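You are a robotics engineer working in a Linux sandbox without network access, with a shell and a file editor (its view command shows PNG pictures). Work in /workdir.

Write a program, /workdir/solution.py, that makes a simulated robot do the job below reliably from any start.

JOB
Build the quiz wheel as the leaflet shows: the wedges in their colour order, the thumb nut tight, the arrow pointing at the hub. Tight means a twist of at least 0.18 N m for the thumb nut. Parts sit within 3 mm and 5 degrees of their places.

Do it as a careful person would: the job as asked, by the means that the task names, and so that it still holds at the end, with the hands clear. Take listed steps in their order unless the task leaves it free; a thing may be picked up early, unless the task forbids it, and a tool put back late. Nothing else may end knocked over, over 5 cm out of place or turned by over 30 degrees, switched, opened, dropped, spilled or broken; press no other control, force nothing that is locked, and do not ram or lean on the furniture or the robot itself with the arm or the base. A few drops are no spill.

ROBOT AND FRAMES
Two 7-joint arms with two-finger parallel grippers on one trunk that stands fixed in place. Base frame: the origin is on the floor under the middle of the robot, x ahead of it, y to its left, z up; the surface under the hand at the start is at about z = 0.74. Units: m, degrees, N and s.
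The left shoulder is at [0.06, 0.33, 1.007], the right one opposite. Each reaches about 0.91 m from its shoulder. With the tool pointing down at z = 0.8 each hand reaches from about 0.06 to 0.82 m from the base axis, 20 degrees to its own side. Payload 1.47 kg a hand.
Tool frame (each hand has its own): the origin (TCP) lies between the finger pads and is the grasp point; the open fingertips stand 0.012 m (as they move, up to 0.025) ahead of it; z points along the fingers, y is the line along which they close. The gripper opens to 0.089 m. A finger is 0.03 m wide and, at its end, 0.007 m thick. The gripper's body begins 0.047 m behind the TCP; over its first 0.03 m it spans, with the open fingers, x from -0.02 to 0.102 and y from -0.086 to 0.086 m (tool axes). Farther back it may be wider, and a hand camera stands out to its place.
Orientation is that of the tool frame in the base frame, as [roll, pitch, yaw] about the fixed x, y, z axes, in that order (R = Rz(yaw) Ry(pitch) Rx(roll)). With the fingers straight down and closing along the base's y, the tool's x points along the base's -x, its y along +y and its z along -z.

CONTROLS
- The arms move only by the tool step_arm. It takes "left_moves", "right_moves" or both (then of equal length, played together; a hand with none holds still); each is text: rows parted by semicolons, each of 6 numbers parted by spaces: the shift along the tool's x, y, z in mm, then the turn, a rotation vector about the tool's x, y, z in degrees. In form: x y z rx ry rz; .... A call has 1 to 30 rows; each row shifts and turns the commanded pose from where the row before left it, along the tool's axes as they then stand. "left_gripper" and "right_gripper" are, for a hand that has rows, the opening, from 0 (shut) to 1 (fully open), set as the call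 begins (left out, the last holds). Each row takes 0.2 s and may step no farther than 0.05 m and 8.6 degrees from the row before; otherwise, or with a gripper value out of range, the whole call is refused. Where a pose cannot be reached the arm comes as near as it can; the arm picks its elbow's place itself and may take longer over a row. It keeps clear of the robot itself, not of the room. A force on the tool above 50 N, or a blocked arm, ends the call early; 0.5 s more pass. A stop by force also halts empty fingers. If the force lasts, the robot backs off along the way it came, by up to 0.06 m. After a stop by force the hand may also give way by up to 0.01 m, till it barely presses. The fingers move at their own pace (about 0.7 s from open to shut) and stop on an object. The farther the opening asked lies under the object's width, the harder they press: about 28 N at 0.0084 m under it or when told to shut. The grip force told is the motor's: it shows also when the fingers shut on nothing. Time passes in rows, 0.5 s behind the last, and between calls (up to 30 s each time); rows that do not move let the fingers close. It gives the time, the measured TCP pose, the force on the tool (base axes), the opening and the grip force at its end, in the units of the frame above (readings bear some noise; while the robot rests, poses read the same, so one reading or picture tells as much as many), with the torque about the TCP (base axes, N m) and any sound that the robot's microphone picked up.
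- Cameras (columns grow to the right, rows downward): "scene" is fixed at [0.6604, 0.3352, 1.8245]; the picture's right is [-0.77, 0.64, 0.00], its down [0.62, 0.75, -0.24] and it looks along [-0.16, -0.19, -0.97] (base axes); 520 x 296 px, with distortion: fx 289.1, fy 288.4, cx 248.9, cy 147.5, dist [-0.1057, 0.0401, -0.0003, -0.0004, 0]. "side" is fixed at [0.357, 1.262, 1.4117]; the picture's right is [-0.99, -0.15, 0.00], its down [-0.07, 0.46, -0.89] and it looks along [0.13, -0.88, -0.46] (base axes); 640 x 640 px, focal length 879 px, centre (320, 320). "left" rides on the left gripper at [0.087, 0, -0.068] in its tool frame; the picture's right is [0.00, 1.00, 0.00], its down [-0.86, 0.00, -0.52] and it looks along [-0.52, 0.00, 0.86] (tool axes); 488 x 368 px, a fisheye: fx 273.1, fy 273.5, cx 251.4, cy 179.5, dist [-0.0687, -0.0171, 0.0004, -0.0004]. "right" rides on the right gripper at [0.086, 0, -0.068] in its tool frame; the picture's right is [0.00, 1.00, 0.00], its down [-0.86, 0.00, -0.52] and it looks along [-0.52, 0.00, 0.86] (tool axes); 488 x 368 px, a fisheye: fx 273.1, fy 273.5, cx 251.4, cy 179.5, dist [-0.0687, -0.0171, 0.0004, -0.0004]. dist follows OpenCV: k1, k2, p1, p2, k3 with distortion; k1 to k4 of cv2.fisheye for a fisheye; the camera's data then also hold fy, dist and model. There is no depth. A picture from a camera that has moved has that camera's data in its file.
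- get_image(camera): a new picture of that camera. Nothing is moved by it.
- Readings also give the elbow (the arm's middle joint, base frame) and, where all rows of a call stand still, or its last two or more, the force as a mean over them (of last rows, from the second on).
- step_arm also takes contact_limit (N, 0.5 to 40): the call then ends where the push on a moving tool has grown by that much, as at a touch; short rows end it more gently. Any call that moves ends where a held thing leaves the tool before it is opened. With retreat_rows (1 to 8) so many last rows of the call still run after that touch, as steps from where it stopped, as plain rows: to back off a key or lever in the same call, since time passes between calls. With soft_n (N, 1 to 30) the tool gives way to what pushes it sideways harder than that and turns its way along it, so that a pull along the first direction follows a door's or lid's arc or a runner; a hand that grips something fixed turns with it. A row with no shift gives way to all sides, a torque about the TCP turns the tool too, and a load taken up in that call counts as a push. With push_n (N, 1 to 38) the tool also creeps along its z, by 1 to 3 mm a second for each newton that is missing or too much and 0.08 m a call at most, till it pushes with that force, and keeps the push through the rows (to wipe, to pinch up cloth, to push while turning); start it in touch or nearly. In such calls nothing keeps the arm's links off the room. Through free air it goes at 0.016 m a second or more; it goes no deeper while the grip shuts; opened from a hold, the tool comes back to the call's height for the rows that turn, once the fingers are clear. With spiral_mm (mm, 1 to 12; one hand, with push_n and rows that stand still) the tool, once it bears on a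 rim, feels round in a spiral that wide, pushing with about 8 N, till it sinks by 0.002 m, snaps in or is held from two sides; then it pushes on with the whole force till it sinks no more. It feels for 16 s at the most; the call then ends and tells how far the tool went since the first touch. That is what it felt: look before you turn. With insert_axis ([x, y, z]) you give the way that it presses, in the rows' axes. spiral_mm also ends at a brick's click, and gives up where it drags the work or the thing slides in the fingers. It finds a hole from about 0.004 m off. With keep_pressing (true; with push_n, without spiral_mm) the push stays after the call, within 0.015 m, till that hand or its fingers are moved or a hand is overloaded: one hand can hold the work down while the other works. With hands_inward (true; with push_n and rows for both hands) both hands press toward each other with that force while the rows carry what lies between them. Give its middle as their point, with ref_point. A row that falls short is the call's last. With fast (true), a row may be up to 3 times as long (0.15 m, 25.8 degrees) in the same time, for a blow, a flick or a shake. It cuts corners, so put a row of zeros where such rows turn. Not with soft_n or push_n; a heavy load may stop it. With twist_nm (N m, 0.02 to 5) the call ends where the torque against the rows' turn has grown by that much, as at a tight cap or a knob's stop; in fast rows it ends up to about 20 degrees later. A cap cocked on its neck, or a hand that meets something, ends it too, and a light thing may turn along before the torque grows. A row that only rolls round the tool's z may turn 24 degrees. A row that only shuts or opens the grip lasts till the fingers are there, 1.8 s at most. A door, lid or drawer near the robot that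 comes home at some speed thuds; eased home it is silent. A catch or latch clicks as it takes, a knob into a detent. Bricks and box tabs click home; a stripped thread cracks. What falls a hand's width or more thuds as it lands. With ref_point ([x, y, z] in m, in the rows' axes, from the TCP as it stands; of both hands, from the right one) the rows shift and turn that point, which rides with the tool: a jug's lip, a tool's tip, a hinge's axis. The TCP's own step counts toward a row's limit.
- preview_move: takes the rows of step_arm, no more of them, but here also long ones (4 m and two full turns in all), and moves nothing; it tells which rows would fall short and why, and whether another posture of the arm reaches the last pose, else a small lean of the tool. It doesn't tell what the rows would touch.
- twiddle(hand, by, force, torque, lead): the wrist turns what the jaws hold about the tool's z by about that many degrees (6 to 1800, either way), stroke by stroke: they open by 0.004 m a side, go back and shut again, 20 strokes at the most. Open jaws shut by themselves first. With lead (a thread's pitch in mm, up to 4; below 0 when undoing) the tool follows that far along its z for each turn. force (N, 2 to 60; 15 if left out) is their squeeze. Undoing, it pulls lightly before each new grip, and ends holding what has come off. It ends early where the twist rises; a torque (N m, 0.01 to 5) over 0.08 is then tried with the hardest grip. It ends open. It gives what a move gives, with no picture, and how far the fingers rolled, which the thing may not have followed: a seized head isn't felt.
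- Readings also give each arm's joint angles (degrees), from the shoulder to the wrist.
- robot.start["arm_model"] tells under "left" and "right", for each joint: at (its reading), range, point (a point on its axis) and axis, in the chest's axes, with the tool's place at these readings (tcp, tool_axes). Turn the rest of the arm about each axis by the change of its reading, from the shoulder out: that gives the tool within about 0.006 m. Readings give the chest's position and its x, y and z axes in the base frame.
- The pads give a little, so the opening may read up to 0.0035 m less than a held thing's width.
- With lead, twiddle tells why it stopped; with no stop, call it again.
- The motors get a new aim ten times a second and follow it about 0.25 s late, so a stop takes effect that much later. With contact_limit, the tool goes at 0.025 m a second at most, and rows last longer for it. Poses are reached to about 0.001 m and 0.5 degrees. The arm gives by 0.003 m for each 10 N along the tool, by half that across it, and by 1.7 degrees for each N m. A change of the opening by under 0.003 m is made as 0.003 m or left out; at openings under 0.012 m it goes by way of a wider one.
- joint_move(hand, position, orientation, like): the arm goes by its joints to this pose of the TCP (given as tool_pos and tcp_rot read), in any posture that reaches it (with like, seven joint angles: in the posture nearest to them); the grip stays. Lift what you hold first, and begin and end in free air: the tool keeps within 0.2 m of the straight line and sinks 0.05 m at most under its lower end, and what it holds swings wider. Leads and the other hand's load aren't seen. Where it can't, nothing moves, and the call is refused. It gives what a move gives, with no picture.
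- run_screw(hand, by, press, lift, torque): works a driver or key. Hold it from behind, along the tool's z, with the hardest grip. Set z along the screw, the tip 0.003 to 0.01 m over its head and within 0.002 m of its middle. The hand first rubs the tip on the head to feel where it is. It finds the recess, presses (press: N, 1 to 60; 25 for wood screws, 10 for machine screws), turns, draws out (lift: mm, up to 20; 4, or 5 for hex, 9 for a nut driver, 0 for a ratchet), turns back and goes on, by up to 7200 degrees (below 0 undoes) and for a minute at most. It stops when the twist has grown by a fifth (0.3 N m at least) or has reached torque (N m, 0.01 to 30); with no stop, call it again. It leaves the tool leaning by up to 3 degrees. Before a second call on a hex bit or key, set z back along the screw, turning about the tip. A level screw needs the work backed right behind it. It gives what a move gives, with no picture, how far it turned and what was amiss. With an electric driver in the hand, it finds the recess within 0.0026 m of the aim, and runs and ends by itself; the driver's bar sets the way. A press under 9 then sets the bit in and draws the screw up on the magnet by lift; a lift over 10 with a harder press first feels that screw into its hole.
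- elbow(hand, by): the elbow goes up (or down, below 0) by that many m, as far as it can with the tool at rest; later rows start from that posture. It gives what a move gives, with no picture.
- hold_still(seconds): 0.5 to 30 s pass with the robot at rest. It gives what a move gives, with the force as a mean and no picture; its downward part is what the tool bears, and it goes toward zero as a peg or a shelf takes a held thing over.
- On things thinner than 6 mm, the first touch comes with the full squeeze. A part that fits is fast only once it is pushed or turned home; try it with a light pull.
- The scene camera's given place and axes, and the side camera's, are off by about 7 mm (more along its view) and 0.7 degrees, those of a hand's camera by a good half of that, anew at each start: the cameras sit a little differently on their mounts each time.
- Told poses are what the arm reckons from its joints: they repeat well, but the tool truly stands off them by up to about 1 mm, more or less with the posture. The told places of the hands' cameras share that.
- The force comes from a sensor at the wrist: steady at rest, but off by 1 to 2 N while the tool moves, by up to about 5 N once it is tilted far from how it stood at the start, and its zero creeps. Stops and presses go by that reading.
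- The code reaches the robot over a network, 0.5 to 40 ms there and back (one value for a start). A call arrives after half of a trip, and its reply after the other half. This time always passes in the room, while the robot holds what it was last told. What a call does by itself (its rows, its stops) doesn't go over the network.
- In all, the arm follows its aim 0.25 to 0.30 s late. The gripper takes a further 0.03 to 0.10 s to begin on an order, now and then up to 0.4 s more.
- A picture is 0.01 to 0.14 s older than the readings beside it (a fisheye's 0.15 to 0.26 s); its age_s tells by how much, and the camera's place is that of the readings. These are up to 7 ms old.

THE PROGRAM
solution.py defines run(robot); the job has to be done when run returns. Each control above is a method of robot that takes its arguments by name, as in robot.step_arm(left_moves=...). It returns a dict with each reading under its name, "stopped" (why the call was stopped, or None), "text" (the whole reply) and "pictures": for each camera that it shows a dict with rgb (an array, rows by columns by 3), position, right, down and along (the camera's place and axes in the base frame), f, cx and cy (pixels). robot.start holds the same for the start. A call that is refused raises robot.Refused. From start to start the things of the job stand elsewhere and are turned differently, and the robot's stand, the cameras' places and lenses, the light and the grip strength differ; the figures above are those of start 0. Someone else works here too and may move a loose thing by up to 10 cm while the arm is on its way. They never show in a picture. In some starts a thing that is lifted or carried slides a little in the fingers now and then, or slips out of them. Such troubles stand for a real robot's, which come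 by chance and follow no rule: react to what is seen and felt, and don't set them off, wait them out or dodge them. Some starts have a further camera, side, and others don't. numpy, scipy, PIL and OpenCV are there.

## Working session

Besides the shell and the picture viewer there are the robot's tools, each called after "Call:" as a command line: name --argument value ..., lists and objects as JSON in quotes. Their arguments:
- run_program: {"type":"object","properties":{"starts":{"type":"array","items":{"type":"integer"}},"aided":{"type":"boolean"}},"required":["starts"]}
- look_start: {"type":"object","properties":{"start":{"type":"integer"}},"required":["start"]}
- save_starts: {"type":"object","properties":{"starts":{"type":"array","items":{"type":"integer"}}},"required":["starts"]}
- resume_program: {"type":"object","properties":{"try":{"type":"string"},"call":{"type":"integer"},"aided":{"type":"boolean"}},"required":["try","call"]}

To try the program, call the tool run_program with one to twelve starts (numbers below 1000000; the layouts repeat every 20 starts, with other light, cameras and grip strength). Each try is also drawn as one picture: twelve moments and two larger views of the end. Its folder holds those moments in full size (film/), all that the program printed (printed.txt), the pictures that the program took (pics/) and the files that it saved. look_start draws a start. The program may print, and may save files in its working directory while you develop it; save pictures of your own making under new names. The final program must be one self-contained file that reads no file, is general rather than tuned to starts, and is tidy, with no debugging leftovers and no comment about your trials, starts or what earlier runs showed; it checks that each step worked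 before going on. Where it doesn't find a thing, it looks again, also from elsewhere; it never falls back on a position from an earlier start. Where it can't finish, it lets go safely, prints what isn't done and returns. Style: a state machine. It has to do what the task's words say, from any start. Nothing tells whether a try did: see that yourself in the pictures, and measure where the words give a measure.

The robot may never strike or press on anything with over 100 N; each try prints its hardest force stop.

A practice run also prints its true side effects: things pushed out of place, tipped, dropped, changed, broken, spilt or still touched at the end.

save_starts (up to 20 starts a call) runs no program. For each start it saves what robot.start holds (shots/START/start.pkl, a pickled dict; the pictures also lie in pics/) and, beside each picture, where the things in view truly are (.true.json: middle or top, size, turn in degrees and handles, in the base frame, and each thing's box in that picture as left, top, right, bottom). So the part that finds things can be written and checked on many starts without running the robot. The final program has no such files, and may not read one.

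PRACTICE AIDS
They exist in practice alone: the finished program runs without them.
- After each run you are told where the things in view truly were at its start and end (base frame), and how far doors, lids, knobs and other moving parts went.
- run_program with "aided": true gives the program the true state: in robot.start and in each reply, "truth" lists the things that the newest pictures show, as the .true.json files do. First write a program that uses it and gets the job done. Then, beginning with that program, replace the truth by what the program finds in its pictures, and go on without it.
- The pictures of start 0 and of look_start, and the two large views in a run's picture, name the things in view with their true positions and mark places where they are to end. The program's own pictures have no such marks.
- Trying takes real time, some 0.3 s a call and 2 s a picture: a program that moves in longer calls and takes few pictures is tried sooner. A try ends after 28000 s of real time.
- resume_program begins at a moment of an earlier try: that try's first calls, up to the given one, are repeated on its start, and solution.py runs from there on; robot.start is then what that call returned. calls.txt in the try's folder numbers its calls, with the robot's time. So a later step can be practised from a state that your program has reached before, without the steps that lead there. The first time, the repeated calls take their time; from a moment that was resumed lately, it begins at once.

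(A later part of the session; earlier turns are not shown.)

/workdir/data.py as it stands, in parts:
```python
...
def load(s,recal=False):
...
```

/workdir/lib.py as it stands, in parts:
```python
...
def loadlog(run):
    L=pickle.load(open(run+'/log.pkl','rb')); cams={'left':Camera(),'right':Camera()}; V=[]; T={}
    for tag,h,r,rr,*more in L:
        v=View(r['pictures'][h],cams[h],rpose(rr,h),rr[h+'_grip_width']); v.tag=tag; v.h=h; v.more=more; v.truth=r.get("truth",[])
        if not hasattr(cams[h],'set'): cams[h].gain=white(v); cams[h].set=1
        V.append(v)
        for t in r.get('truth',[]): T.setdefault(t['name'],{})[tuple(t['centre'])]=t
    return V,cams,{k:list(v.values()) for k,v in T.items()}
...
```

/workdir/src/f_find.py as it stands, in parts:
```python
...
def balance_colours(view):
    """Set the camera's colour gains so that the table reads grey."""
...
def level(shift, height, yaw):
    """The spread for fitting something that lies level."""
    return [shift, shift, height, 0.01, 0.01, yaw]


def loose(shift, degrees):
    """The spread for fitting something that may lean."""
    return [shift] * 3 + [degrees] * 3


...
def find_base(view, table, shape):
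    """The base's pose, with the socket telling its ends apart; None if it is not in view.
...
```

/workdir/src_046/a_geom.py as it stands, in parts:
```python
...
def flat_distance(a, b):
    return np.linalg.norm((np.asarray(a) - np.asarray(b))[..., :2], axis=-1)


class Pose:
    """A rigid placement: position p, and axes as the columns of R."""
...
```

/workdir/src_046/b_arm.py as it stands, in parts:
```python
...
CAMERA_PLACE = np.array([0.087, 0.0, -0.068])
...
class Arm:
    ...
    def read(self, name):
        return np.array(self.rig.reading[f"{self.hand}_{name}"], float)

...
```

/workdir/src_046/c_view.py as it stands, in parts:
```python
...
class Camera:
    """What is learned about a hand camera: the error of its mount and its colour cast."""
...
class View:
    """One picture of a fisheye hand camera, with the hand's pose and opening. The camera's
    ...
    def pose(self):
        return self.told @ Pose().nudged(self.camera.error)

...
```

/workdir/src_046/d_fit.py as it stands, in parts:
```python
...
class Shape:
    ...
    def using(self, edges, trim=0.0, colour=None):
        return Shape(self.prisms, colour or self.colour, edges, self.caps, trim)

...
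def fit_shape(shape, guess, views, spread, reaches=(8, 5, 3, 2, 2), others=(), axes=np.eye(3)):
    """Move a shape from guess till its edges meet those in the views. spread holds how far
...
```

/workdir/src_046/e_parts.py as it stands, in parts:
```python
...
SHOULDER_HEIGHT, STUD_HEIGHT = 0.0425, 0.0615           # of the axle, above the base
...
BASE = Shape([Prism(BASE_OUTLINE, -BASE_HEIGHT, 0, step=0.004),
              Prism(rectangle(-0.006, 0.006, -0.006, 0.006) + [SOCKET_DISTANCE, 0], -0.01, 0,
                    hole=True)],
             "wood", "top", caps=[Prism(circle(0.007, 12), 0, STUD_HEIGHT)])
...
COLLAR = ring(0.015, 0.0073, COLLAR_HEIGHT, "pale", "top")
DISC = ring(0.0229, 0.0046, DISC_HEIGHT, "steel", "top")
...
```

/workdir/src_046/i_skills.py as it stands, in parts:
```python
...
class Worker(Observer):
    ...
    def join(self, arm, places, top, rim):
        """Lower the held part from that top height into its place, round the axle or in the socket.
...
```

View /workdir/v/c220.png

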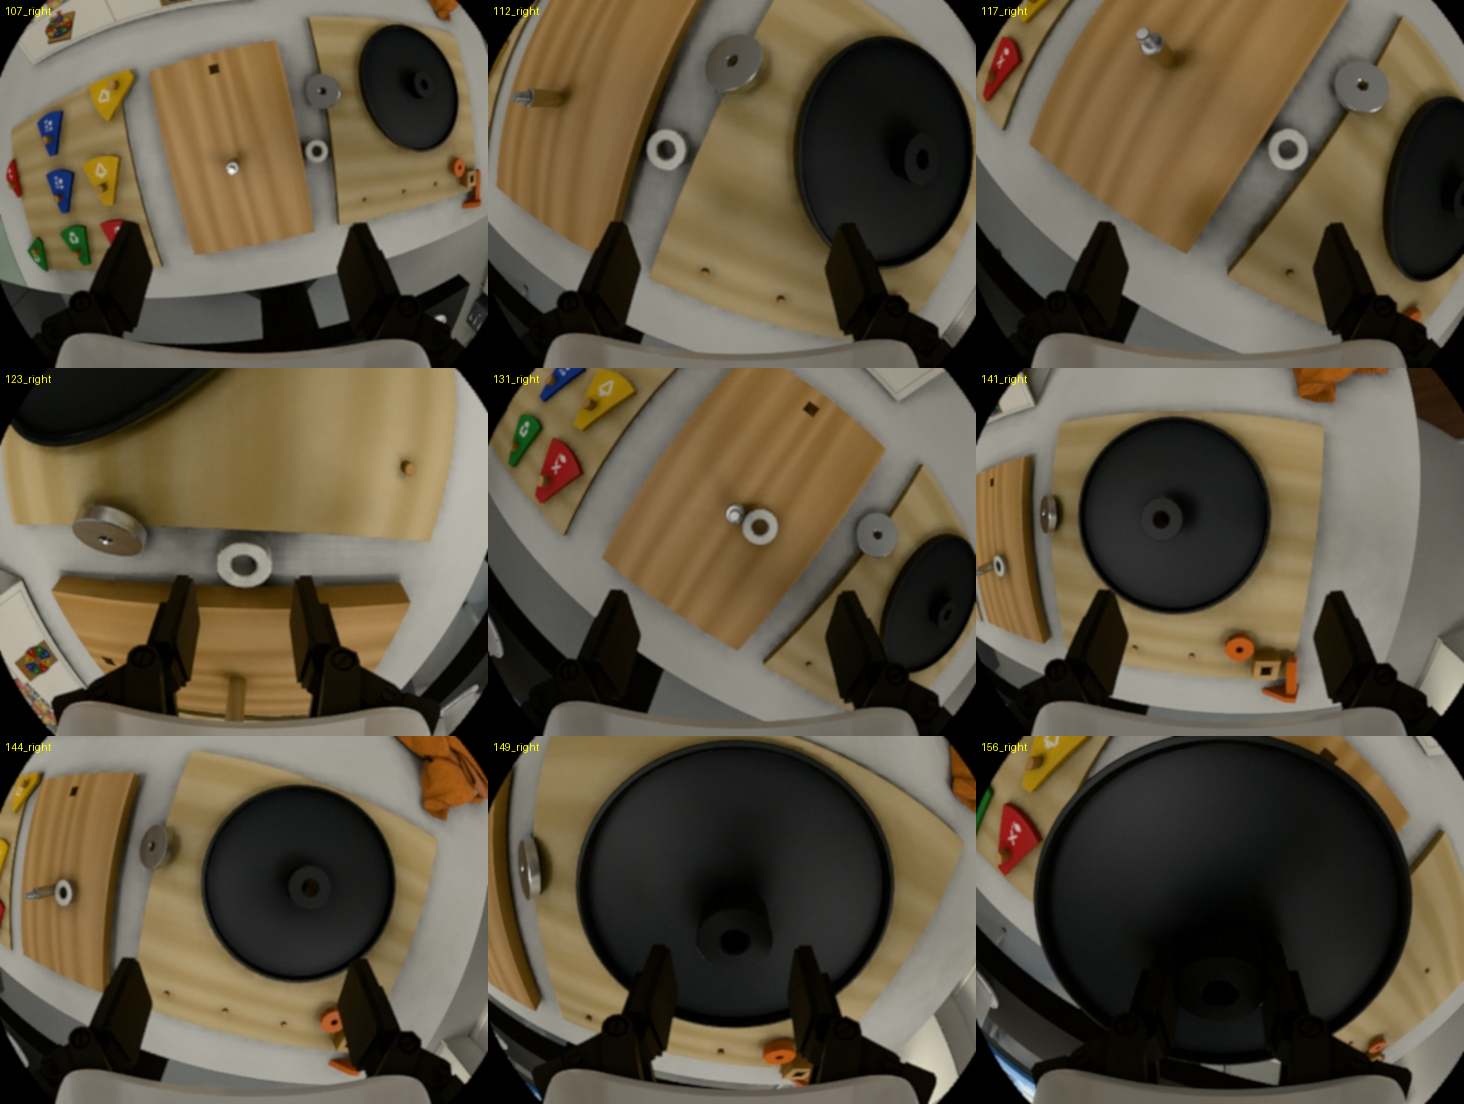

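```bash
cd /workdir && cat src/d_fit.py; grep -n "COLLAR =\|DISC =\|NUT =\|DISH =\|BASE =" -A3 src/e_parts.py; cat off.py; cat vf.py | head -40
```

```text
# ---------------------------------------------------------------- fitting shapes to pictures

# Hue, the hue's half width, and the saturations between which a colour fades in.
COLOURS = {"red": (358, 13, 0.35, 0.6), "yellow": (47, 8, 0.6, 0.8), "green": (130, 35, 0.25, 0.5),
           "blue": (224, 22, 0.3, 0.55), "wood": (36, 14, 0.1, 0.25),
           "reddish": (6, 24, 0.35, 0.6), "yellowish": (42, 15, 0.6, 0.8),
           "faint red": (358, 16, 0.2, 0.35), "faint yellow": (47, 11, 0.3, 0.45),
           "faint green": (130, 35, 0.15, 0.3), "faint blue": (224, 22, 0.2, 0.35)}


def ramp(value, low, high):
    return np.clip((value - low) / (high - low), 0, 1)


def colour_score(rgb, name):
    """From 0 to 1, how well each pixel shows the named colour."""
    hsv = cv2.cvtColor(cv2.GaussianBlur(rgb, (0, 0), 0.6), cv2.COLOR_RGB2HSV)
    hue, saturation, value = np.moveaxis(hsv, -1, 0)
    if name == "black":
        score = ramp(value, 85, 55) * ramp(saturation * value, 28, 16)
    elif name == "pale":
        score = ramp(value, 35, 60) * ramp(saturation, 0.28, 0.16)
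    elif name == "steel":
        score = np.maximum(ramp(value, 140, 110), ramp(saturation, 0.28, 0.16))
    elif name == "orange":
        score = (ramp(saturation * (1 - hue / 60), 0.33, 0.42) * ramp(hue, 9, 14)
                 * ramp(value, 15, 35))
    else:
        middle, spread, low, high = COLOURS[name]
        score = (ramp(np.abs(wrap(hue - middle)), spread + 3, spread - 3)
                 * ramp(saturation, low, high) * ramp(value, 15, 35))
    return score.astype(np.float32)


class Shape:
    """A part as prisms. Its colour helps to tell its edges from others: by "outline" only
    those against the background count, by "top" those of its top faces, by "all" both.
    The edges show so far inside the true ones as trim tells."""

    def __init__(self, prisms, colour, edges, caps=(), trim=0.0):
        self.prisms, self.colour, self.edges, self.caps, self.trim = prisms, colour, edges, caps, trim
        self.solids = [prism for prism in prisms if not prism.hole] + list(caps)
        self.cloud = np.vstack([part for solid in self.solids
                                for part in (solid.corners, solid.points[~solid.upright])])

    @property
    def members(self):
        return [(self, Pose())]

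    def using(self, edges, trim=0.0, colour=None):
        return Shape(self.prisms, colour or self.colour, edges, self.caps, trim)

    def entry(self, pose, eye, points):
        back = pose.inverse()
        return np.min([solid.entry(back(eye), back(points)) for solid in self.solids], 0)

    def corners(self, pose):
        return pose(np.vstack([solid.corners for solid in self.solids]))

    def contour(self, pose, view, others=()):
        """Visible edge points in the shape's own frame, with their pixels and outward normals."""
        eye = pose.inverse()(view.pose.p)
        found = []
        for prism in self.prisms:
            ahead = (prism.normals @ eye - prism.offsets)[prism.faces]
            facing = ahead > 0
            outline = facing.sum(1) == 1
            sight = np.linalg.norm(prism.points - eye, axis=1)
            side_pixels = view.focal[0] * prism.height * ahead[:, 0] / sight ** 2
            rim = prism.on_top & facing[:, 1]
            if prism.hole:
                keep = rim
            elif self.edges == "outline":
                keep = outline
            else:
                keep = rim & ((side_pixels < 0.4) | (side_pixels > 4))
                if self.edges == "all":
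                    keep |= outline & ~rim & (side_pixels > 0.4) | outline & prism.upright
            points, tangents = prism.points[keep], prism.tangents[keep]
            across = unit(np.cross(tangents, points - eye))
            side = np.where(outline[:, None], prism.bulge, prism.normals[prism.faces[:, 0]])
            if prism.hole:
                side = -prism.normals[prism.faces[:, 0]]
            across *= np.where((across * side[keep]).sum(1) < 0, -1, 1)[:, None]
            free = np.ones(len(points), bool)
            for solid in self.solids:
                if solid is not prism and not prism.hole:
                    limit = np.inf if self.edges == "outline" else 0.995
                    for shift in (-0.0012, 0.0012):
                        free &= solid.entry(eye, points + shift * across) >= limit
            found.append(np.c_[points - self.trim * across, tangents, across][free])
        found = np.vstack(found)
        world = pose(found[:, :3])
        if len(found):
            free = view.sees(world)
            for shape, where in others:
                blends = self.edges == "outline" and shape.colour == self.colour
                free &= shape.entry(where, view.pose.p, world) >= (np.inf if blends else 0.995)
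            found, world = found[free], world[free]
        pixels = view.project(world)
        tangent = view.project(world + 1e-4 * found[:, 3:6] @ pose.R.T) - pixels
        across = view.project(world + 1e-4 * found[:, 6:9] @ pose.R.T) - pixels
        normals = unit(tangent[:, ::-1] * [1, -1])
        normals *= np.sign((normals * across).sum(1))[:, None]
        return found[:, :3], pixels, normals


class Group:
    """Shapes at fixed places in one frame, to be fitted as a whole."""

    def __init__(self, members):
        self.members = members


def find_edges(view, shape, pixels, normals, reach):
    """Offset of the likeliest edge along each normal, in pixels, and how clear it is."""
    steps = np.arange(-reach - 3, reach + 3.1, 0.5)
    lines = pixels[:, None] + steps[None, :, None] * normals[:, None]
    aside = normals[:, None, ::-1] * [1, -1]
    profile = sum(view.sample("rgb", lines + k * aside) for k in (-1, 0, 1)) / 3
    slope = ndimage.gaussian_filter1d(profile, 1.4, axis=1, order=1) * 2
    level = ndimage.gaussian_filter1d(profile.max(2), 3, axis=1)
    strength = np.linalg.norm(slope, axis=2) * np.sqrt(120 / (level + 20))
    colour = view.sample(shape.colour, lines)
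    inside, outside = colour[:, 2:-10], colour[:, 10:-2]
    if shape.edges == "outline":
        gate = np.maximum(inside, colour[:, :-12]) * (1 - np.minimum(outside, colour[:, 12:]))
    else:
        gate = np.maximum(inside, 0.6 * (shape.edges == "all")) * (1 - 0.5 * outside)
    middle, before, after = strength[:, 6:-6], strength[:, 5:-7], strength[:, 7:-5]
    clearness = (middle >= before) * (middle > after) * gate * np.sqrt(middle)
    best = np.argmax(clearness * np.exp(-0.5 * (steps[6:-6] / reach) ** 2), 1)
    pick = np.arange(len(pixels)), best
    bend = np.minimum(before[pick] - 2 * middle[pick] + after[pick], -1e-6)
    offset = steps[6:-6][best] + np.clip(0.25 * (before[pick] - after[pick]) / bend, -0.25, 0.25)
    return offset, ramp(clearness[pick], 0.7, 2.0)


class Fit:
    """A fitted pose, and the share of the shape's visible edges that the pictures bear out."""

    def __init__(self, pose, support, count):
        self.pose, self.support, self.count = pose, support, count


def match_edges(shape, pose, views, reach, others):
    matches, members = [], shape.members
    for view, (member, place) in itertools.product(views, members):
        around = [(other, pose @ where) for other, where in members if where is not place]
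        points, pixels, normals = member.contour(pose @ place, view, around + list(others))
        if len(points):
            offset, weight = find_edges(view, member, pixels, normals, reach)
            matches.append((view, place(points), pixels + offset[:, None] * normals, normals, weight))
    return matches


def solve(residuals, weights, start, prior, spread, scale):
    """Robust Gauss-Newton steps on residuals(x), with x drawn toward prior by spread."""
    x = np.array(start, float)
    base = residuals(x)
    jacobian = np.stack([(residuals(x + 1e-6 * e) - base) / 1e-6 for e in np.eye(len(x))], 1)
    stiffness = 1 / np.asarray(spread, float) ** 2
    step = np.zeros(len(x))
    for _ in range(5):
        w = weights / (1 + ((base + jacobian @ step) / scale) ** 2) ** 2 / max(scale, 1) ** 2
        step = -np.linalg.solve(jacobian.T @ (w[:, None] * jacobian) + np.diag(stiffness),
                                jacobian.T @ (w * base) + stiffness * (x - prior))
    return x + step


def fit_shape(shape, guess, views, spread, reaches=(8, 5, 3, 2, 2), others=(), axes=np.eye(3)):
    """Move a shape from guess till its edges meet those in the views. spread holds how far
    it may be off: metres along the three axes, then degrees about them."""
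    spread = np.r_[spread[:3], np.radians(spread[3:]), 0.15]
    x = np.zeros(7)

    def placed(v):
        return guess.nudged(np.r_[axes @ v[:3], axes @ v[3:6]])

    for reach in reaches:
        matches = match_edges(shape, placed(x), views, reach, others)
        if not matches:
            return Fit(guess, 0.0, 0)

        def residuals(v):
            pose = placed(v)
            return np.concatenate([((view.project(pose(points)) - seen) * normals).sum(1) + v[6]
                                   for view, points, seen, normals, _ in matches])

        weights = np.concatenate([match[4] for match in matches])
        x = solve(residuals, weights, x, np.zeros(7), spread, reach / 2)
    near = weights * ramp(np.abs(residuals(x)), 1.4, 0.7)
    return Fit(placed(x), near.mean(), len(near))


def track(shape, guesses, view, spread, others=(), axes=np.eye(3)):
    """Fit a shape close to the first guess; where that fit is poor, try wide around them all."""
    near = fit_shape(shape, guesses[0], [view], spread, (5, 3, 2, 2), others, axes)
    if near.support > 0.9:
        return near
    fits = [fit_shape(shape, guess, [view], 2.5 * np.array(spread), (18, 13, 9, 6, 4, 3, 2, 2), others, axes)
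            for guess in guesses]
    far = max(fits, key=lambda fit: fit.support * (fit.count > 45))
    return far if far.count > 45 and far.support > max(0.7, near.support + 0.08) else near


def calibrate(camera, views, shape, guess):
    """Find the camera's mount error together with the pose of a level shape that stands
    still in all the views, at a known height. Gives that pose and its support."""
    spread = np.r_[[0.004] * 3, [0.008] * 3, 0.02, 0.02, 0.00001, 0.2, 0.2]
    x = np.r_[camera.error, np.zeros(5)]

    def placed(v):
        return guess.nudged(np.r_[v[6:9], 0, 0, v[9]])

    def residuals(v):
        mount, pose = Pose().nudged(v[:6]), placed(v)
        return np.concatenate([
            ((view.project(pose(points), view.told @ mount) - seen) * normals).sum(1) + v[10]
            for view, points, seen, normals, _ in matches])

    for reach in (14, 10, 7, 5, 3, 2, 2):
        matches = match_edges(shape, placed(x), views, reach, ())
        weights = np.concatenate([match[4] for match in matches])
        x = solve(residuals, weights, x, np.zeros(len(x)), spread, reach / 2)
        camera.error = x[:6]
    return placed(x), (weights * ramp(np.abs(residuals(x)), 1.4, 0.7)).mean()
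33:BASE = Shape([Prism(BASE_OUTLINE, -BASE_HEIGHT, 0, step=0.004),
34-              Prism(rectangle(-0.006, 0.006, -0.006, 0.006) + [SOCKET_DISTANCE, 0], -0.01, 0,
35-                    hole=True)],
36-             "wood", "top", caps=[Prism(circle(0.007, 12), 0, STUD_HEIGHT)])
--
47:COLLAR = ring(0.015, 0.0073, COLLAR_HEIGHT, "pale", "top")
48:DISC = ring(0.0229, 0.0046, DISC_HEIGHT, "steel", "top")
49:NUT = Shape([Prism(circle(0.0156, 40), 0.004, NUT_HEIGHT),
50-             Prism(circle(0.004, 16), 0, NUT_HEIGHT, hole=True)], "orange", "all")
51:DISH = Shape([Prism(circle(0.0998, 120), 0, DISH_RIM, step=0.005)], "black", "outline",
52-             caps=[Prism(circle(0.020, 20), 0, HUB_HEIGHT)])
53-# A wedge's origin is under its knob, with x toward its rim.
54-WEDGES = {colour: Shape([Prism(wedge_outline(), 0, WEDGE_HEIGHT, step=0.0025)], colour, "outline",
exec(open('/workdir/data.py').read())
for f in sorted(glob.glob('/workdir/src/[h-z]_*.py')): exec(compile(open(f).read(),f,'exec'))
W={s:{k:Pose(*v) if isinstance(v,tuple) else v for k,v in w.items()} for s,w in pickle.load(open('/workdir/world.pkl','rb')).items()}
NM={'bearing collar':'collar','hub disc':'disc','thumb nut':'nut','wheel dish':'dish','arrow pointer':'arrow'}
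def job(s):
    class R: start=pickle.load(open(f'/workdir/shots/{s}/start.pkl','rb'))
    j=Job(R); w=W[s]; b=j.bench
    b.table=w['table']; b.middle=w['base']([.015,0,-.022]); b.board=w['board']; b.bases={j.left:w['base'],j.right:w['base']}
    b.loose={j.parts[n]:[w[k]] for k,n in NM.items()}
    return j
# vf.py run idx... : draw the fits made on these views
exec(open('data.py').read())
run='runs/'+sys.argv[1]; V,cams,T=loadlog(run); F=pickle.load(open(run+'/fits.pkl','rb'))
SH={'base':BASE,'collar':COLLAR,'disc':DISC,'nut':NUT,'dish':DISH,'arrow':ARROW,**WEDGES}
ims=[]
z=int(os.environ.get('Z',3)); box=int(os.environ.get('B',220))
for i in map(int,sys.argv[2:]):
    v=V[i]; v.camera.error,v.camera.gain=v.more
    th=[(SH[f[1]].using(f[7]),Pose(f[5],f[6])) for f in F if i in f[2] and f[1] in SH and f[0] not in('measure_held','follow_wheel') and (f[0]!='follow_base' or box>300)]
    if os.environ.get('RAW'):
        im=draw(v,[],z=z)
    else: im=draw(v,th,z=z)
    c=v.project(v.tool([0,0,0.02])) if not os.environ.get('C') else v.centre
    ims.append(cv2.getRectSubPix(im,(min(box,488)*z,min(box,368)*z),(float(round(c[0]*z)),float(round(min(c[1],368-min(box,368)/2)*z)))))
sheet(ims,min(len(ims),int(os.environ.get('N',3))))
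```

```bash
cd /workdir && cat src/c_view.py; grep -n "def find_rings" -B2 -A48 src/f_find.py; ./tr.sh 046_start340 "STATE COLLAR" | head -40
```

```text
# ---------------------------------------------------------------- pictures

class Camera:
    """What is learned about a hand camera: the error of its mount and its colour cast."""

    def __init__(self):
        self.error = np.zeros(6)
        self.gain = np.ones(3)


def finger_tip(width):
    """How far the fingertips stand ahead of the TCP at this opening."""
    return np.sqrt(0.055 ** 2 - (width / 2 - 0.009) ** 2) - 0.030


def finger_blocks(width):
    """The room that fingers and gripper body take up in the hand camera's picture."""
    inner, tip = width / 2, finger_tip(width)
    spans = [(0.0165, inner - 0.0005, inner + 0.009, tip + 0.0015),
             (0.0185, inner - 0.0005, inner + 0.018, tip - 0.019),
             (0.021, max(inner - 0.02, 0.0), inner + 0.04, tip - 0.048)]
    blocks = [Prism(rectangle(-x, x, *sorted((side * y0, side * y1))), -0.1, z, step=1)
              for x, y0, y1, z in spans for side in (-1, 1)]
    return blocks + [Prism(rectangle(-0.04, 0.04, -0.06, 0.06), -0.1, -0.046, step=1)]


class View:
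    """One picture of a fisheye hand camera, with the hand's pose and opening. The camera's
    place is reckoned from the hand's, so that what is seen can be reached as it is seen."""

    def __init__(self, picture, camera, tool, width):
        self.camera, self.tool = camera, tool
        self.raw = picture["rgb"].astype(np.float32)
        axes = np.c_[picture["right"], picture["down"], picture["along"]]
        self.told = Pose(tool(CAMERA_PLACE), Rotation.from_matrix(axes).as_matrix())
        self.focal = np.array([picture["f"], picture.get("fy", picture["f"])])
        self.centre = np.array([picture["cx"], picture["cy"]])
        self.dist = np.r_[np.asarray(picture["dist"], float)[3::-1], 1.0]
        self.fingers = finger_blocks(width)
        self.maps = {}

    @property
    def pose(self):
        return self.told @ Pose().nudged(self.camera.error)

    def project(self, points, pose=None):
        pose = pose or self.pose
        local = (np.asarray(points) - pose.p) @ pose.R
        radius = np.maximum(np.hypot(local[..., 0], local[..., 1]), 1e-9)
        theta = np.minimum(np.arctan2(radius, local[..., 2]), 1.5)
        bent = theta * np.polyval(self.dist, theta ** 2)
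        return local[..., :2] * (bent / radius)[..., None] * self.focal + self.centre

    def rays(self, pixels):
        offset = (np.asarray(pixels, float) - self.centre) / self.focal
        table = np.linspace(0, 1.4, 400)
        theta = np.interp(np.linalg.norm(offset, axis=-1),
                          table * np.polyval(self.dist, table ** 2), table)[..., None]
        return np.concatenate([unit(offset) * np.sin(theta), np.cos(theta)], -1) @ self.pose.R.T

    def on_plane(self, pixels, height):
        rays, eye = self.rays(pixels), self.pose.p
        return eye + rays * (height - eye[2]) / np.minimum(rays[..., 2:], -1e-3)

    def sees(self, points, margin=4):
        """Which points lie in the picture and are not behind the hand itself."""
        pixels = self.project(points)
        size = np.array(self.raw.shape[1::-1])
        good = ((pixels > margin) & (pixels < size - 1 - margin)).all(1)
        good &= np.linalg.norm((pixels - self.centre) / self.focal, axis=1) < 0.86
        to_tool = self.tool.inverse()
        eye, local = to_tool(self.pose.p), to_tool(points)
        for block in self.fingers:
            good &= block.entry(eye, local) > 1
        return good

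    def map(self, name):
        """The white-balanced picture ("rgb"), or how much each pixel shows a named colour."""
        if name not in self.maps:
            if name == "rgb":
                self.maps[name] = self.raw * self.camera.gain.astype(np.float32)
            else:
                self.maps[name] = colour_score(self.map("rgb"), name)
        return self.maps[name]

    def sample(self, name, pixels):
        image = self.map(name)
        pixels = np.asarray(pixels, np.float32)
        if pixels.size == 0:
            return np.zeros(pixels.shape[:-1] + image.shape[2:], np.float32)
        grid = pixels if pixels.ndim == 3 else pixels[None]
        values = cv2.remap(image, grid, None, cv2.INTER_LINEAR, borderMode=cv2.BORDER_REPLICATE)
        return values if pixels.ndim == 3 else values[0]
181-
182-
183:def find_rings(views, table, shape):
184-    """Rings, level or leaning, found by their bores."""
185-    leans, fits = leanings((0, 1), (25, 6), (48, 10)), []
186-
187-    def faces_cameras(pose):
188-        return all(angle_between(pose.R[:, 2], view.pose.p - pose.p) < 72 for view in views)
189-
190-    for top, _ in pair_blobs(views, [find_bores(view, table, shape) for view in views], table, 0.003):
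191-        guesses = [Pose(top - axes[:, 2] * shape.prisms[1].height, axes) for axes in leans]
192-        for guess in filter(faces_cameras, guesses):
193-            fits.append(fit_shape(shape, guess, views, loose(0.004, 15), (5, 3, 2, 2)))
194-            if fits[-1].support > 0.93:
195-                break
196-    return best_apart([fit for fit in fits if faces_cameras(fit.pose)], 0.015, 50)
197-
198-
199-def find_arrow(views, table, others=()):
200-    """The arrow in any attitude, found by comparing its silhouette with the orange patches."""
201-    found = []
202-    for view in views:
203-        mask = view.map("orange") > 0.5
204-        for shape, pose in others:
205-            if shape.colour == "orange":
206-                hull = cv2.convexHull(view.project(shape.corners(pose)).astype(np.int32))
207-                mask &= cv2.fillConvexPoly(np.zeros(mask.shape, np.uint8), hull, 1) == 0
208-        found.append(blobs(view, mask, table, 0.0005, 0.004))
209-    grid = np.mgrid[-0.006:0.042:0.006, -0.012:0.013:0.006, 0.003:0.074:0.008].reshape(3, -1).T
210-    body = grid[np.max([solid.depth(grid) for solid in ARROW.solids], 0) > -0.0005]
211-    middle = body.mean(0)
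212-    attitudes = Rotation.random(2500, random_state=0).as_matrix()
213-    guesses = [pose @ Pose(-0.022 * Z, turn(Z, yaw))
214-               for shape, pose in others if shape is HOLDER for yaw in range(0, 360, 90)]
215-    for centre, patches in pair_blobs(views, found, table, 0.015):
216-        cost = np.zeros(len(attitudes))
217-        for view, patch in zip(views, patches):
218-            shadow = view.project(centre + (body - middle) @ attitudes.transpose(0, 2, 1))
219-            shadow += patch.mean(0) - shadow.mean(1, keepdims=True)
220-            cost += cKDTree(patch).query(shadow)[0].mean(1)
221-            for pixel in patch[::len(patch) // 30 + 1]:
222-                cost += np.linalg.norm(shadow - pixel, axis=2).min(1) / 30
223-        guesses += [Pose(centre - axes @ middle, axes) for axes in attitudes[np.argsort(cost)[:10]]]
224-    fits = [fit_shape(ARROW, guess, views, loose(0.03, 25), (12, 9, 6, 4, 3, 2, 2), others)
225-            for guess in guesses]
226-    return best_apart(fits, 0.1, 80)
STATE COLLAR call 55 t 103.8
#15  look_closely call 65 cpu 1.1 ('collar', '[556.2 -99.5 752.4] yaw -0.0 tilt 2.0')
  plan_grip call 65 cpu 0.9 ('placing', 'cost 0.0 lean 2 roll -25 open 44', 'twist 0', 'tips', ([0., 0., 2.]))
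#16   fit take collar sup 0.91 n57 moved [ 0.5  0.4 -0.3] [ 0.3 -1.1  0.1]
   call 71 step_arm right {'contact_limit': 4} ->  [557.8 -99.  778.9] F [0.0, 0.3, 0.1] T [-0.05, 0.0, 0.01] w 0.0444 t 154.3
   shut 0.03 [557.8 -99.  778.9] F [-0.3  0.   0.3] T [-0.01 -0.05  0.01]
  take call 72 cpu 0.1 ('collar', 0.03, ([-0.7,  0. ,  0.1]))
#17   fit measure_held collar sup 0.76 n84 moved [-0.4 -0.5  0.9] [-0.5  0.4  0.1]
  measure_held call 77 cpu 0.2 (([-1.5,  0.1, -0.8]), ([-0.1, -0.6, -0.1]), 0.03)
   fit follow_base group1 sup 0.99 n166 moved [0.  0.1 0. ] [ 0.  0. -0.]
   call 79 step_arm right {'contact_limit': 5} ->  [549.7  43.2 797.5] F [-0.2, -0.1, -0.2] T [-0.04, -0.01, 0.01] w 0.03 t 169.1
   call 80 step_arm right {'contact_limit': 5} -> row 7 (right): touch [549.9  43.3 788.8] F [-0.1, 0.1, 0.1] T [-0.04, 0.01, 0.01] w 0.03 t 171.0
  let_go collar [0.1 0.5 0.9] yaw 39.9 tilt 0.2 F [-0.1  0.1  0.1] call 80
#18   fit follow_base group1 sup 1.00 n220 moved [-0.   0.1 -0. ] [-0. -0.  0.]
   call 89 step_arm right {'contact_limit': 4} -> row 14 (right): touch [548.9  42.4 799.2] F [0.0, 0.5, 0.3] T [-0.08, 0.01, 0.0] w 0.0187 t 184.0
   call 90 step_arm right {'push_n': 8} ->  [549.2  42.6 799.1] F [-3.4, -2.1, 8.4] T [-0.19, 0.06, -0.01] w 0.0187 t 185.1
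  feel_top call 90 cpu 0.0 0.1
STATE DISH call 90 t 185.1
   SHORT call 91 right 2 from [549.2  42.6 832. ] yaw 37.3 tilt 179.8 goal [549.2  42.6 864.9] yaw 37.3 tilt 179.8 at [548.4  41.9 860. ] yaw 37.3 tilt 179.7 joints [28.8, 34.0, 10.8, 88.4, -6.9, 58.1, 4.1] F [-0.3, 0.3, 0.0] 
#20  look_closely call 98 cpu 0.3 ('dish', '[ 619.8 -241.4  753. ] yaw 0.0 tilt 0.5')
  plan_grip call 98 cpu 0.1 ('placing', 'cost 0.0 lean 1 roll 6 open 54', 'twist -0', 'tips', ([ 0.,  0., 12.]))
#21   fit take dish sup 0.95 n96 moved [ 0.  -0.2  0.8] [ 0.5 -0.1  0. ]
   call 103 step_arm right {'contact_limit': 4} ->  [ 619.8 -241.3  789.2] F [0.0, 0.6, 0.1] T [-0.09, 0.0, 0.01] w 0.0535 t 201.9
   shut 0.0389 [ 619.8 -241.4  789.3] F [-0.8  1.1  0.8] T [0.16 0.13 0.1 ]
  take call 104 cpu 0.1 ('dish', 0.0389, ([-0.1,  0. , -0.3]))
#22   fit measure_held dish sup 0.96 n82 moved [-0.2 -0.3  0.3] [0.1 0.  0. ]
  measure_held call 109 cpu 0.0 (([-0.4,  0.1, -0.6]), ([ 0.1,  0. , -0. ]), 0.0389)
   fit follow_base group1 sup 0.98 n46 moved [0.5 0.1 0. ] [-0.  -0.  -0.1]
   call 111 step_arm right {'contact_limit': 5} ->  [549.4  42.7 811.6] F [-1.4, 0.0, 1.4] T [-0.09, -0.06, 0.0] w 0.0389 t 216.9
   call 112 step_arm right {'contact_limit': 5} -> row 2 (right): touch [549.3  42.3 811.7] F [-0.3, 0.3, -1.2] T [-0.07, -0.06, 0.0] w 0.0389 t 217.8
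  let_go dish [-0.5 -0.1 14.4] yaw 20.0 tilt 0.3 F [-0.3  0.3 -1.2] call 112
#23   fit follow_base group2 sup 0.86 n268 moved [-0.4  0.1  0.1] [-0.   0.   0.1]
   call 121 step_arm right {'contact_limit': 4} -> row 14 (right): touch [548.8  42.3 829.3] F [0.0, 0.4, 0.8] T [-0.07, 0.02, 0.0] w 0.0187 t 229.3
   call 122 step_arm right {'push_n': 8} ->  [548.8  42.4 829.3] F [-3.5, -2.3, 8.1] T [-0.14, 0.08, 0.0] w 0.0187 t 230.4
  feel_top call 122 cpu 0.0 0.3
STATE WEDGES call 122 t 230.4
   SHORT call 123 right 2 from [548.8  42.4 847.1] yaw 37.2 tilt 179.9 goal [548.8  42.4 864.8] yaw 37.2 tilt 179.9 at [548.8  42.4 859.5] yaw 37.2 tilt 180.0 joints [29.2, 34.3, 10.4, 87.9, -6.9, 58.4, 4.2] F [-0.3, 0.5, -0.4] 
#25  look_closely call 134 cpu 4.1 ('green wedge', '[458.9 474.8 746.9] yaw 136.2 tilt 0.2')
  plan_grip call 134 cpu 0.2 ('placing', 'cost 0.1 lean 0 roll 76 open 27', 'twist 0', 'tips', ([ 0. ,  0. , 12.5]))
#26   fit take green sup 0.89 n92 moved [-0.4 -0.9 -0.1] [ 0.5 -0.2  0.2]
```

```bash
cd /workdir && cat data.py; cat lib.py | head -50; cat > t76.py <<'E'
# by-sight check of a ring round the axle: positives and negatives from the logs
exec(open('/workdir/off.py').read())
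import re
def cases(run):
    L=open(run+'/trace.txt').read().split('\n'); st=None; last=None; out=[]
    for l in L:
        if l.startswith('STATE'): st=l.split()[1]; 
        m=re.search(r'look #(\d+)',l)
        if m: last=int(m.group(1))
        if l.startswith('  feel_top') and st in('COLLAR','DISC','DISH'): out.append((st,last,float(l.split()[-1])))
        if l.startswith('STATE DISC') : out.append(('NODISC',last,0))
    return out
res=[]
for run in sorted(sum([glob.glob('runs/%s_*'%p) for p in sys.argv[1:]],[])):
    V,cams,T=loadlog(run); F=pickle.load(open(run+'/fits.pkl','rb'))
    row=[]
    for st,i,h in cases(run):
        if st=='DISH': continue
        v=V[i]; v.camera.error,v.camera.gain=v.more
        b=[Pose(f[5],f[6]) for f in F if i in f[2] and f[1]=='base' and f[0]=='follow_base']
        if not b: continue
        base=b[-1]; shape,seat=(COLLAR,0) if st=='COLLAR' else (DISC,SHOULDER_HEIGHT)
        place=base@Pose(seat*Z)
        f=fit_shape(shape,place,[v],level(0.002,0.0001,1),(4,3,2,2),[(BASE,base)])
        row.append('%s h%.1f s%.2f n%d d%.1f'%(st[:4],h,f.support,f.count,1000*flat_distance(f.pose.p,place.p)))
    print(run[5:],' | '.join(row),flush=True)
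E
python3 t76.py 046 044 042
```

```text
import os
os.environ['OPENBLAS_NUM_THREADS']='1'
exec(open('/workdir/lib.py').read())
import time,sys
RUNS={int(r.split('start')[1]):r for r in sorted(glob.glob('/workdir/runs/00[78]_start*'))}
def load(s,recal=False):
    run=RUNS[s]; V,cams,T=loadlog(run); f=run+'/cal.pkl'
    if recal or not os.path.exists(f):
        out={}
        for h in ('right','left'):
            vs=[v for v in V if v.h==h]; balance_colours(vs[0])
            t=time.time(); b=find_base(vs[0],0.74); t1=time.time()-t
            if b is None: print(s,h,'no base in mid'); b=find_base(vs[1],0.74)
            b,sup=calibrate(cams[h],vs[:5],BASE,b)
            tr=T['quiz wheel base'][0]
            print(s,h,'sup %.2f'%sup,(b([.015,0,0])-[*tr['centre'][:2],0.762])*1000,'yaw %.2f'%wrap(b.yaw-tr['yaw']-90),cams[h].error*1000,cams[h].gain,'%.1f %.1f'%(t1,time.time()-t))
            out[h]=(cams[h].error,cams[h].gain,b.p,b.R)
        pickle.dump(out,open(f,'wb'))
    out=pickle.load(open(f,'rb'))
    for h in out: cams[h].error,cams[h].gain=out[h][:2]
    return V,T,Pose(*out['right'][2:])
def tagged(V,tag,h=None): return [v for v in V if v.tag==tag and h in (None,v.h)]
import pickle, json, glob, os
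for f in sorted(glob.glob('/workdir/src/[a-h]_*.py')): exec(compile(open(f).read(),f,'exec'))
np.set_printoptions(precision=2,suppress=True,linewidth=170)
def rpose(r,h): return Pose(r[h+'_tool_pos'],Rotation.from_euler('xyz',r[h+'_tcp_rot'],degrees=True).as_matrix())
def white(v):
    im=v.raw; mx=im.max(2); mn=im.min(2); m=(mx>90)&(mx<250)&(mn>0.75*mx)
    return 1/np.median(im[m]/im[m].mean(1,keepdims=True),0)
def loadlog(run):
    L=pickle.load(open(run+'/log.pkl','rb')); cams={'left':Camera(),'right':Camera()}; V=[]; T={}
    for tag,h,r,rr,*more in L:
        v=View(r['pictures'][h],cams[h],rpose(rr,h),rr[h+'_grip_width']); v.tag=tag; v.h=h; v.more=more; v.truth=r.get("truth",[])
        if not hasattr(cams[h],'set'): cams[h].gain=white(v); cams[h].set=1
        V.append(v)
        for t in r.get('truth',[]): T.setdefault(t['name'],{})[tuple(t['centre'])]=t
    return V,cams,{k:list(v.values()) for k,v in T.items()}
def draw(v,things,z=2,box=None,reach=3,others=()):
    im=cv2.resize(v.raw[:,:,::-1].astype(np.uint8),None,fx=z,fy=z,interpolation=cv2.INTER_CUBIC); P=[]
    for shape,pose in things:
        pts,px,n=shape.contour(pose,v,list(others)+[t for t in things if t[1] is not pose and t[0].prisms is not shape.prisms])
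        if not len(pts): continue
        o,w=find_edges(v,shape,px,n,reach); P.append(px)
        for a,b,c in zip(px,px+o[:,None]*n,w):
            f=lambda q:tuple(int(round(x)) for x in ((q+0.5)*z-0.5)*8)
            cv2.circle(im,f(a),6,(0,255,0) if c>0.5 else (0,0,255),-1,cv2.LINE_AA,3)
            if c>0.5: cv2.line(im,f(a),f(b),(255,0,255),1,cv2.LINE_AA,3)
    if box:
        c=(np.vstack(P).min(0)+np.vstack(P).max(0))/2 if P else v.centre
        im=cv2.getRectSubPix(im,(box*z,box*z),tuple(float(round(x)) for x in c*z))
    return im
def sheet(ims,n,name='v/a.png'):
    ims=list(ims)
    while len(ims)%n: ims.append(ims[0]*0)
    cv2.imwrite(name,np.vstack([np.hstack(ims[i:i+n]) for i in range(0,len(ims),n)]))
def fitdims(make,d0,poses,views,spread,dsp,reaches=(8,5,3,3,2,2,2),bias=0.05):
    "joint fit of dims (mm) and poses; make(d,i)"
    from scipy.spatial import cKDTree
    nd=len(d0); n=len(poses); x=np.r_[np.zeros(6*n),np.array(d0)/1000,0]; prior=x.copy()
    sp=np.r_[list(np.r_[spread[:3],np.radians(spread[3:])])*n,np.ones(nd)*dsp/1000,bias]
    for reach in reaches:
        M=[];D=[]
        for i,g in enumerate(poses):
            sh=make(x[6*n:-1],i); ms=match_edges(sh,g.nudged(x[6*i:6*i+6]),views[i] if isinstance(views[0],list) else views,reach,())
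            allp=lambda s:np.vstack([np.c_[p.points,p.faces+100*k] for k,p in enumerate(s.prisms)])
            A=allp(sh); tg=np.vstack([p.tangents for p in sh.prisms]); J=[]
            for e in np.eye(nd):
                B=allp(make(x[6*n:-1]+e*1e-5,i)); dd=B[cKDTree(B).query(A)[1],:3]-A[:,:3]; J.append((dd-tg*(dd*tg).sum(1)[:,None])/1e-5)
            J=np.stack(J,2); tr=cKDTree(A[:,:3])
            M+=[(i,m,J[tr.query(m[1])[1]]) for m in ms]
        dc=x[6*n:-1].copy()
        res=lambda v:np.concatenate([((m[0].project(poses[i].nudged(v[6*i:6*i+6])(m[1]+J@(v[6*n:-1]-dc)))-m[2])*m[3]).sum(1)+v[-1] for i,m,J in M])
042_start300 COLL h0.1 s0.91 n45 d0.6 | NODI h0.0 s0.15 n80 d1.3 | DISC h1.3 s1.00 n80 d0.4
042_start301 COLL h0.3 s0.86 n49 d0.1 | NODI h0.0 s0.34 n80 d2.8 | DISC h1.2 s1.00 n80 d0.5
042_start302 COLL h0.4 s0.84 n49 d0.3 | NODI h0.0 s0.17 n80 d0.8 | DISC h1.2 s1.00 n80 d0.4
042_start305 COLL h-0.0 s0.93 n44 d0.7 | NODI h0.0 s0.17 n80 d1.2 | DISC h0.9 s1.00 n80 d0.6
042_start306 COLL h-0.5 s0.91 n46 d0.7 | NODI h0.0 s0.16 n80 d1.0 | NODI h0.0 s0.20 n80 d2.8 | DISC h0.7 s1.00 n80 d0.6
042_start308 COLL h-0.0 s0.91 n47 d0.2 | NODI h0.0 s0.09 n80 d0.7 | NODI h0.0 s0.25 n81 d3.5 | DISC h0.9 s1.00 n80 d0.5
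042_start310 COLL h0.2 s0.85 n49 d0.3 | NODI h0.0 s0.25 n80 d2.9 | DISC h1.3 s1.00 n80 d0.6
042_start312 COLL h-0.0 s0.84 n50 d0.3 | NODI h0.0 s0.13 n80 d1.0 | DISC h1.1 s1.00 n80 d0.6
042_start315 COLL h-0.3 s0.86 n48 d0.2 | NODI h0.0 s0.15 n80 d0.3 | DISC h1.0 s1.00 n80 d0.4
042_start316 COLL h0.2 s0.93 n50 d0.6 | NODI h0.0 s0.28 n80 d3.0 | DISC h1.3 s1.00 n80 d0.1
042_start317 COLL h0.1 s0.87 n49 d0.7 | NODI h0.0 s0.32 n80 d2.2 | DISC h1.1 s1.00 n80 d0.7
042_start319 COLL h-0.1 s0.87 n49 d0.6 | NODI h0.0 s0.16 n80 d1.8 | DISC h0.8 s1.00 n80 d0.4
044_start320 COLL h-0.0 s0.84 n50 d0.4 | NODI h0.0 s0.15 n80 d1.1 | DISC h1.1 s1.00 n80 d0.5
044_start323 COLL h0.3 s0.85 n49 d0.4 | NODI h0.0 s0.28 n80 d3.1 | DISC h1.3 s1.00 n80 d0.7
044_start324 COLL h0.1 s0.89 n49 d0.7 | NODI h0.0 s0.15 n80 d0.3 | DISC h1.3 s1.00 n80 d0.5
044_start326 COLL h0.1 s0.87 n47 d0.4 | NODI h0.0 s0.28 n80 d3.0 | DISC h1.1 s1.00 n80 d0.5
044_start327 COLL h-0.0 s0.88 n50 d0.5 | NODI h0.0 s0.13 n80 d1.2 | DISC h1.1 s1.00 n80 d0.3
044_start329 COLL h0.3 s0.84 n49 d0.2 | NODI h0.0 s0.33 n80 d3.1 | NODI h0.0 s0.32 n80 d2.8 | NODI h0.0 s0.32 n80 d3.1 | NODI h0.0 s0.32 n80 d2.9 | DISC h1.3 s1.00 n80 d0.3
044_start330 COLL h0.4 s0.86 n49 d0.3 | NODI h0.0 s0.17 n80 d0.9 | DISC h1.3 s1.00 n80 d0.5
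044_start331 COLL h0.3 s0.85 n48 d0.2 | NODI h0.0 s0.21 n80 d0.7 | DISC h1.4 s1.00 n80 d0.2
044_start333 COLL h0.4 s0.88 n49 d0.5 | NODI h0.0 s0.24 n70 d2.0 | DISC h1.2 s1.00 n80 d0.6
044_start334 COLL h0.2 s0.86 n47 d0.1 | NODI h0.0 s0.21 n80 d2.6 | DISC h1.1 s1.00 n80 d0.5
044_start336 COLL h0.2 s0.87 n50 d0.3 | NODI h0.0 s0.17 n80 d0.9 | DISC h1.4 s1.00 n80 d0.4
044_start338 COLL h-0.1 s0.86 n50 d0.5 | NODI h0.0 s0.30 n80 d2.9 | DISC h1.2 s1.00 n80 d0.3
046_start340 COLL h0.1 s0.92 n50 d0.7 | NODI h0.0 s0.27 n80 d3.1 | DISC h1.1 s1.00 n80 d0.3
046_start341 COLL h0.1 s0.90 n49 d0.5 | NODI h0.0 s0.12 n80 d0.3 | DISC h1.2 s1.00 n80 d0.4
046_start342 COLL h0.1 s0.85 n44 d0.6 | NODI h0.0 s0.17 n80 d1.6 | DISC h1.1 s1.00 n80 d0.1
046_start345 COLL h-0.0 s0.89 n49 d0.4 | NODI h0.0 s0.25 n81 d3.6 | DISC h1.1 s1.00 n80 d0.7
046_start348 COLL h0.2 s0.84 n49 d0.4 | NODI h0.0 s0.35 n80 d3.0 | DISC h1.4 s1.00 n80 d0.5
046_start349 COLL h0.3 s0.88 n50 d0.3 | NODI h0.0 s0.10 n80 d1.4 | DISC h1.4 s1.00 n80 d0.1
046_start352 COLL h-0.1 s0.92 n49 d0.4 | NODI h0.0 s0.29 n80 d2.9 | DISC h1.3 s0.99 n80 d0.7
046_start354 COLL h-0.0 s0.86 n49 d0.1 | NODI h0.0 s0.26 n80 d3.2 | DISC h1.1 s1.00 n80 d0.6
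046_start355 COLL h0.1 s0.89 n49 d0.3 | NODI h0.0 s0.30 n81 d3.3 | DISC h1.3 s1.00 n80 d0.6
046_start356 COLL h0.1 s0.81 n44 d0.6 | NODI h0.0 s0.26 n80 d2.6 | DISC h1.4 s1.00 n80 d0.5
046_start358 COLL h0.3 s0.86 n49 d0.3 | NODI h0.0 s0.11 n80 d1.1 | DISC h1.5 s1.00 n80 d0.5
046_start359 COLL h0.3 s0.91 n49 d0.5 | NODI h0.0 s0.17 n80 d0.1 | DISC h1.5 s1.00 n80 d0.3
```

```bash
cd /workdir && cat > t77.py <<'E'
exec(open('/workdir/off.py').read())
from PIL import Image
def picview(run,name,cam):
    j=json.load(open(f'runs/{run}/pics/{name}.json')); j['rgb']=np.array(Image.open(f'runs/{run}/pics/{name}.png').convert('RGB'))
    axes=np.c_[j['right'],j['down'],j['along']]
    m=np.c_[[0,1,0],[-0.86,0,-0.52],[-0.52,0,0.86]]; m=Rotation.from_matrix(m).as_matrix()
    R=Rotation.from_matrix(axes).as_matrix()@m.T
    tool=Pose(np.array(j['position'])-R@CAMERA_PLACE,R)
    return View(j,cam,tool,0.0887)
if __name__=='__main__':
    cam=Camera()
    for name in ('107_right','131_right'):
        v=picview('047_start220',name,cam); balance_colours(v)
        base=find_base(v,0.74); base=fit_shape(BASE.using('all'),base,[v],loose(0.003,1)).pose
        f=fit_shape(COLLAR,base,[v],level(0.002,0.0001,1),(4,3,2,2),[(BASE,base)])
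        print(name,base.p,f.support,f.count,flat_distance(f.pose.p,base.p))
E
python3 t77.py; cat > t78.py <<'E'
exec(open('/workdir/off.py').read())
# collar absent: the calibration view from straight above
for run in sorted(glob.glob('runs/046_*')):
    V,cams,T=loadlog(run); S=pickle.load(open(run+'/snap.pkl','rb')); s=[s for s in S.values() if s['state']=='COLLAR'][0]
    row=[]
    for v in V[:14]:
        if v.tag!='feel_top': continue
        v.camera.error,v.camera.gain=np.array(s['arms'][v.h][0]),np.array(s['arms'][v.h][1]); base=Pose(*s['bases'][v.h])
        f=fit_shape(COLLAR,base,[v],level(0.002,0.0001,1),(4,3,2,2),[(BASE,base)]); row.append('%.2f'%f.support)
    print(run,row)
E
python3 t78.py; ls runs/047_start222/pics/*.png | xargs -n1 basename | sed 's/.png//' | tr '\n' ' '; grep -c get_image runs/047_start222/calls.txt
```

```text
runs/046_start340 ['0.00', '0.00', '0.00', '0.00', '0.00', '0.00', '0.00', '0.00']
runs/046_start341 ['0.00', '0.00', '0.00', '0.00', '0.00', '0.00', '0.00', '0.00']
runs/046_start342 ['0.00', '0.00', '0.03', '0.00', '0.00', '0.00', '0.00', '0.00', '0.00']
runs/046_start345 ['0.00', '0.00', '0.00', '0.00', '0.00', '0.00', '0.00', '0.00']
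runs/046_start348 ['0.00', '0.00', '0.00', '0.00', '0.00', '0.00', '0.03', '0.00']
runs/046_start349 ['0.00', '0.00', '0.03', '0.00', '0.00', '0.00', '0.00', '0.00']
runs/046_start352 ['0.00', '0.00', '0.00', '0.00', '0.00', '0.00', '0.00', '0.00']
runs/046_start354 ['0.00', '0.00', '0.00', '0.00', '0.00', '0.00', '0.00', '0.00']
runs/046_start355 ['0.00', '0.00', '0.00', '0.00', '0.00', '0.00', '0.00', '0.00', '0.00']
runs/046_start356 ['0.00', '0.00', '0.00', '0.00', '0.00', '0.00', '0.00', '0.00']
runs/046_start358 ['0.00', '0.00', '0.00', '0.00', '0.00', '0.00', '0.00', '0.00']
runs/046_start359 ['0.00', '0.00', '0.01', '0.00', '0.00', '0.00', '0.00', '0.00']
000_left 000_right 000_scene 000_side 007_right 017_right 021_right 025_right 028_right 037_right 047_right 051_right 055_right 058_right 062_right 065_right 070_left 081_left 084_left 088_left 091_left 095_left 098_left 104_right 110_right 116_right 124_right 135_right 145_right 149_right 153_right 161_right 172_right 184_left 189_left 195_left 203_left 215_right 221_left 235_right 240_left 256_left 261_left 266_left 271_left 279_left 292_right 297_left 311_right 317_left 334_left 338_left 342_left 346_left 354_left 364_left 368_left 373_left 378_left 383_left 391_left 403_left 407_left 411_left 417_left 422_left 429_left 442_left 446_left 450_left 455_left 461_left 468_left 480_left 484_left 488_left 493_left 498_left 506_left 518_left 522_left 526_left 531_left 537_left 544_left 556_left 560_left 564_left 567_left 571_left 576_left 581_left 588_left 601_left 605_left 609_left 614_left 619_left 626_left 639_left 643_left 648_right 653_right 658_right 665_right 675_right 684_right 689_right 694_right 700_right 715_right 736_right 744_right 748_right 752_right 759_right 774_right 777_right 780_right 115Traceback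 (most recent call last):
  File "/workdir/t77.py", line 14, in <module>
    base=find_base(v,0.74); base=fit_shape(BASE.using('all'),base,[v],loose(0.003,1)).pose
TypeError: find_base() missing 1 required positional argument: 'shape'
```

```bash
cd /workdir && sed -i 's/find_base(v,0.74)/find_base(v,0.74,BASE.using("all"))/' t77.py && python3 t77.py; cat > pv.py <<'E'
# pv.py run name... : sheet of a plain run's pictures
import sys
from PIL import Image, ImageDraw
d=f'runs/{sys.argv[1]}/pics/'; names=sys.argv[2:]; W,H=488,368; n=3
im=Image.new('RGB',(W*n,H*((len(names)+n-1)//n)))
for i,k in enumerate(names):
    p=Image.open(d+k+'.png').convert('RGB'); ImageDraw.Draw(p).text((5,5),k,fill=(255,255,0)); im.paste(p,((i%n)*W,(i//n)*H))
im.save('v/a.png')
E
python3 pv.py 047_start222 189_left 195_left 203_left 215_right 221_left 235_right 240_left 256_left 261_left 266_left 271_left 279_left
```

```text
107_right [0.55 0.05 0.76] 0.0 33 0.0
131_right [0.55 0.05 0.76] 0.005168283668657144 48 0.00011560452883732259
```

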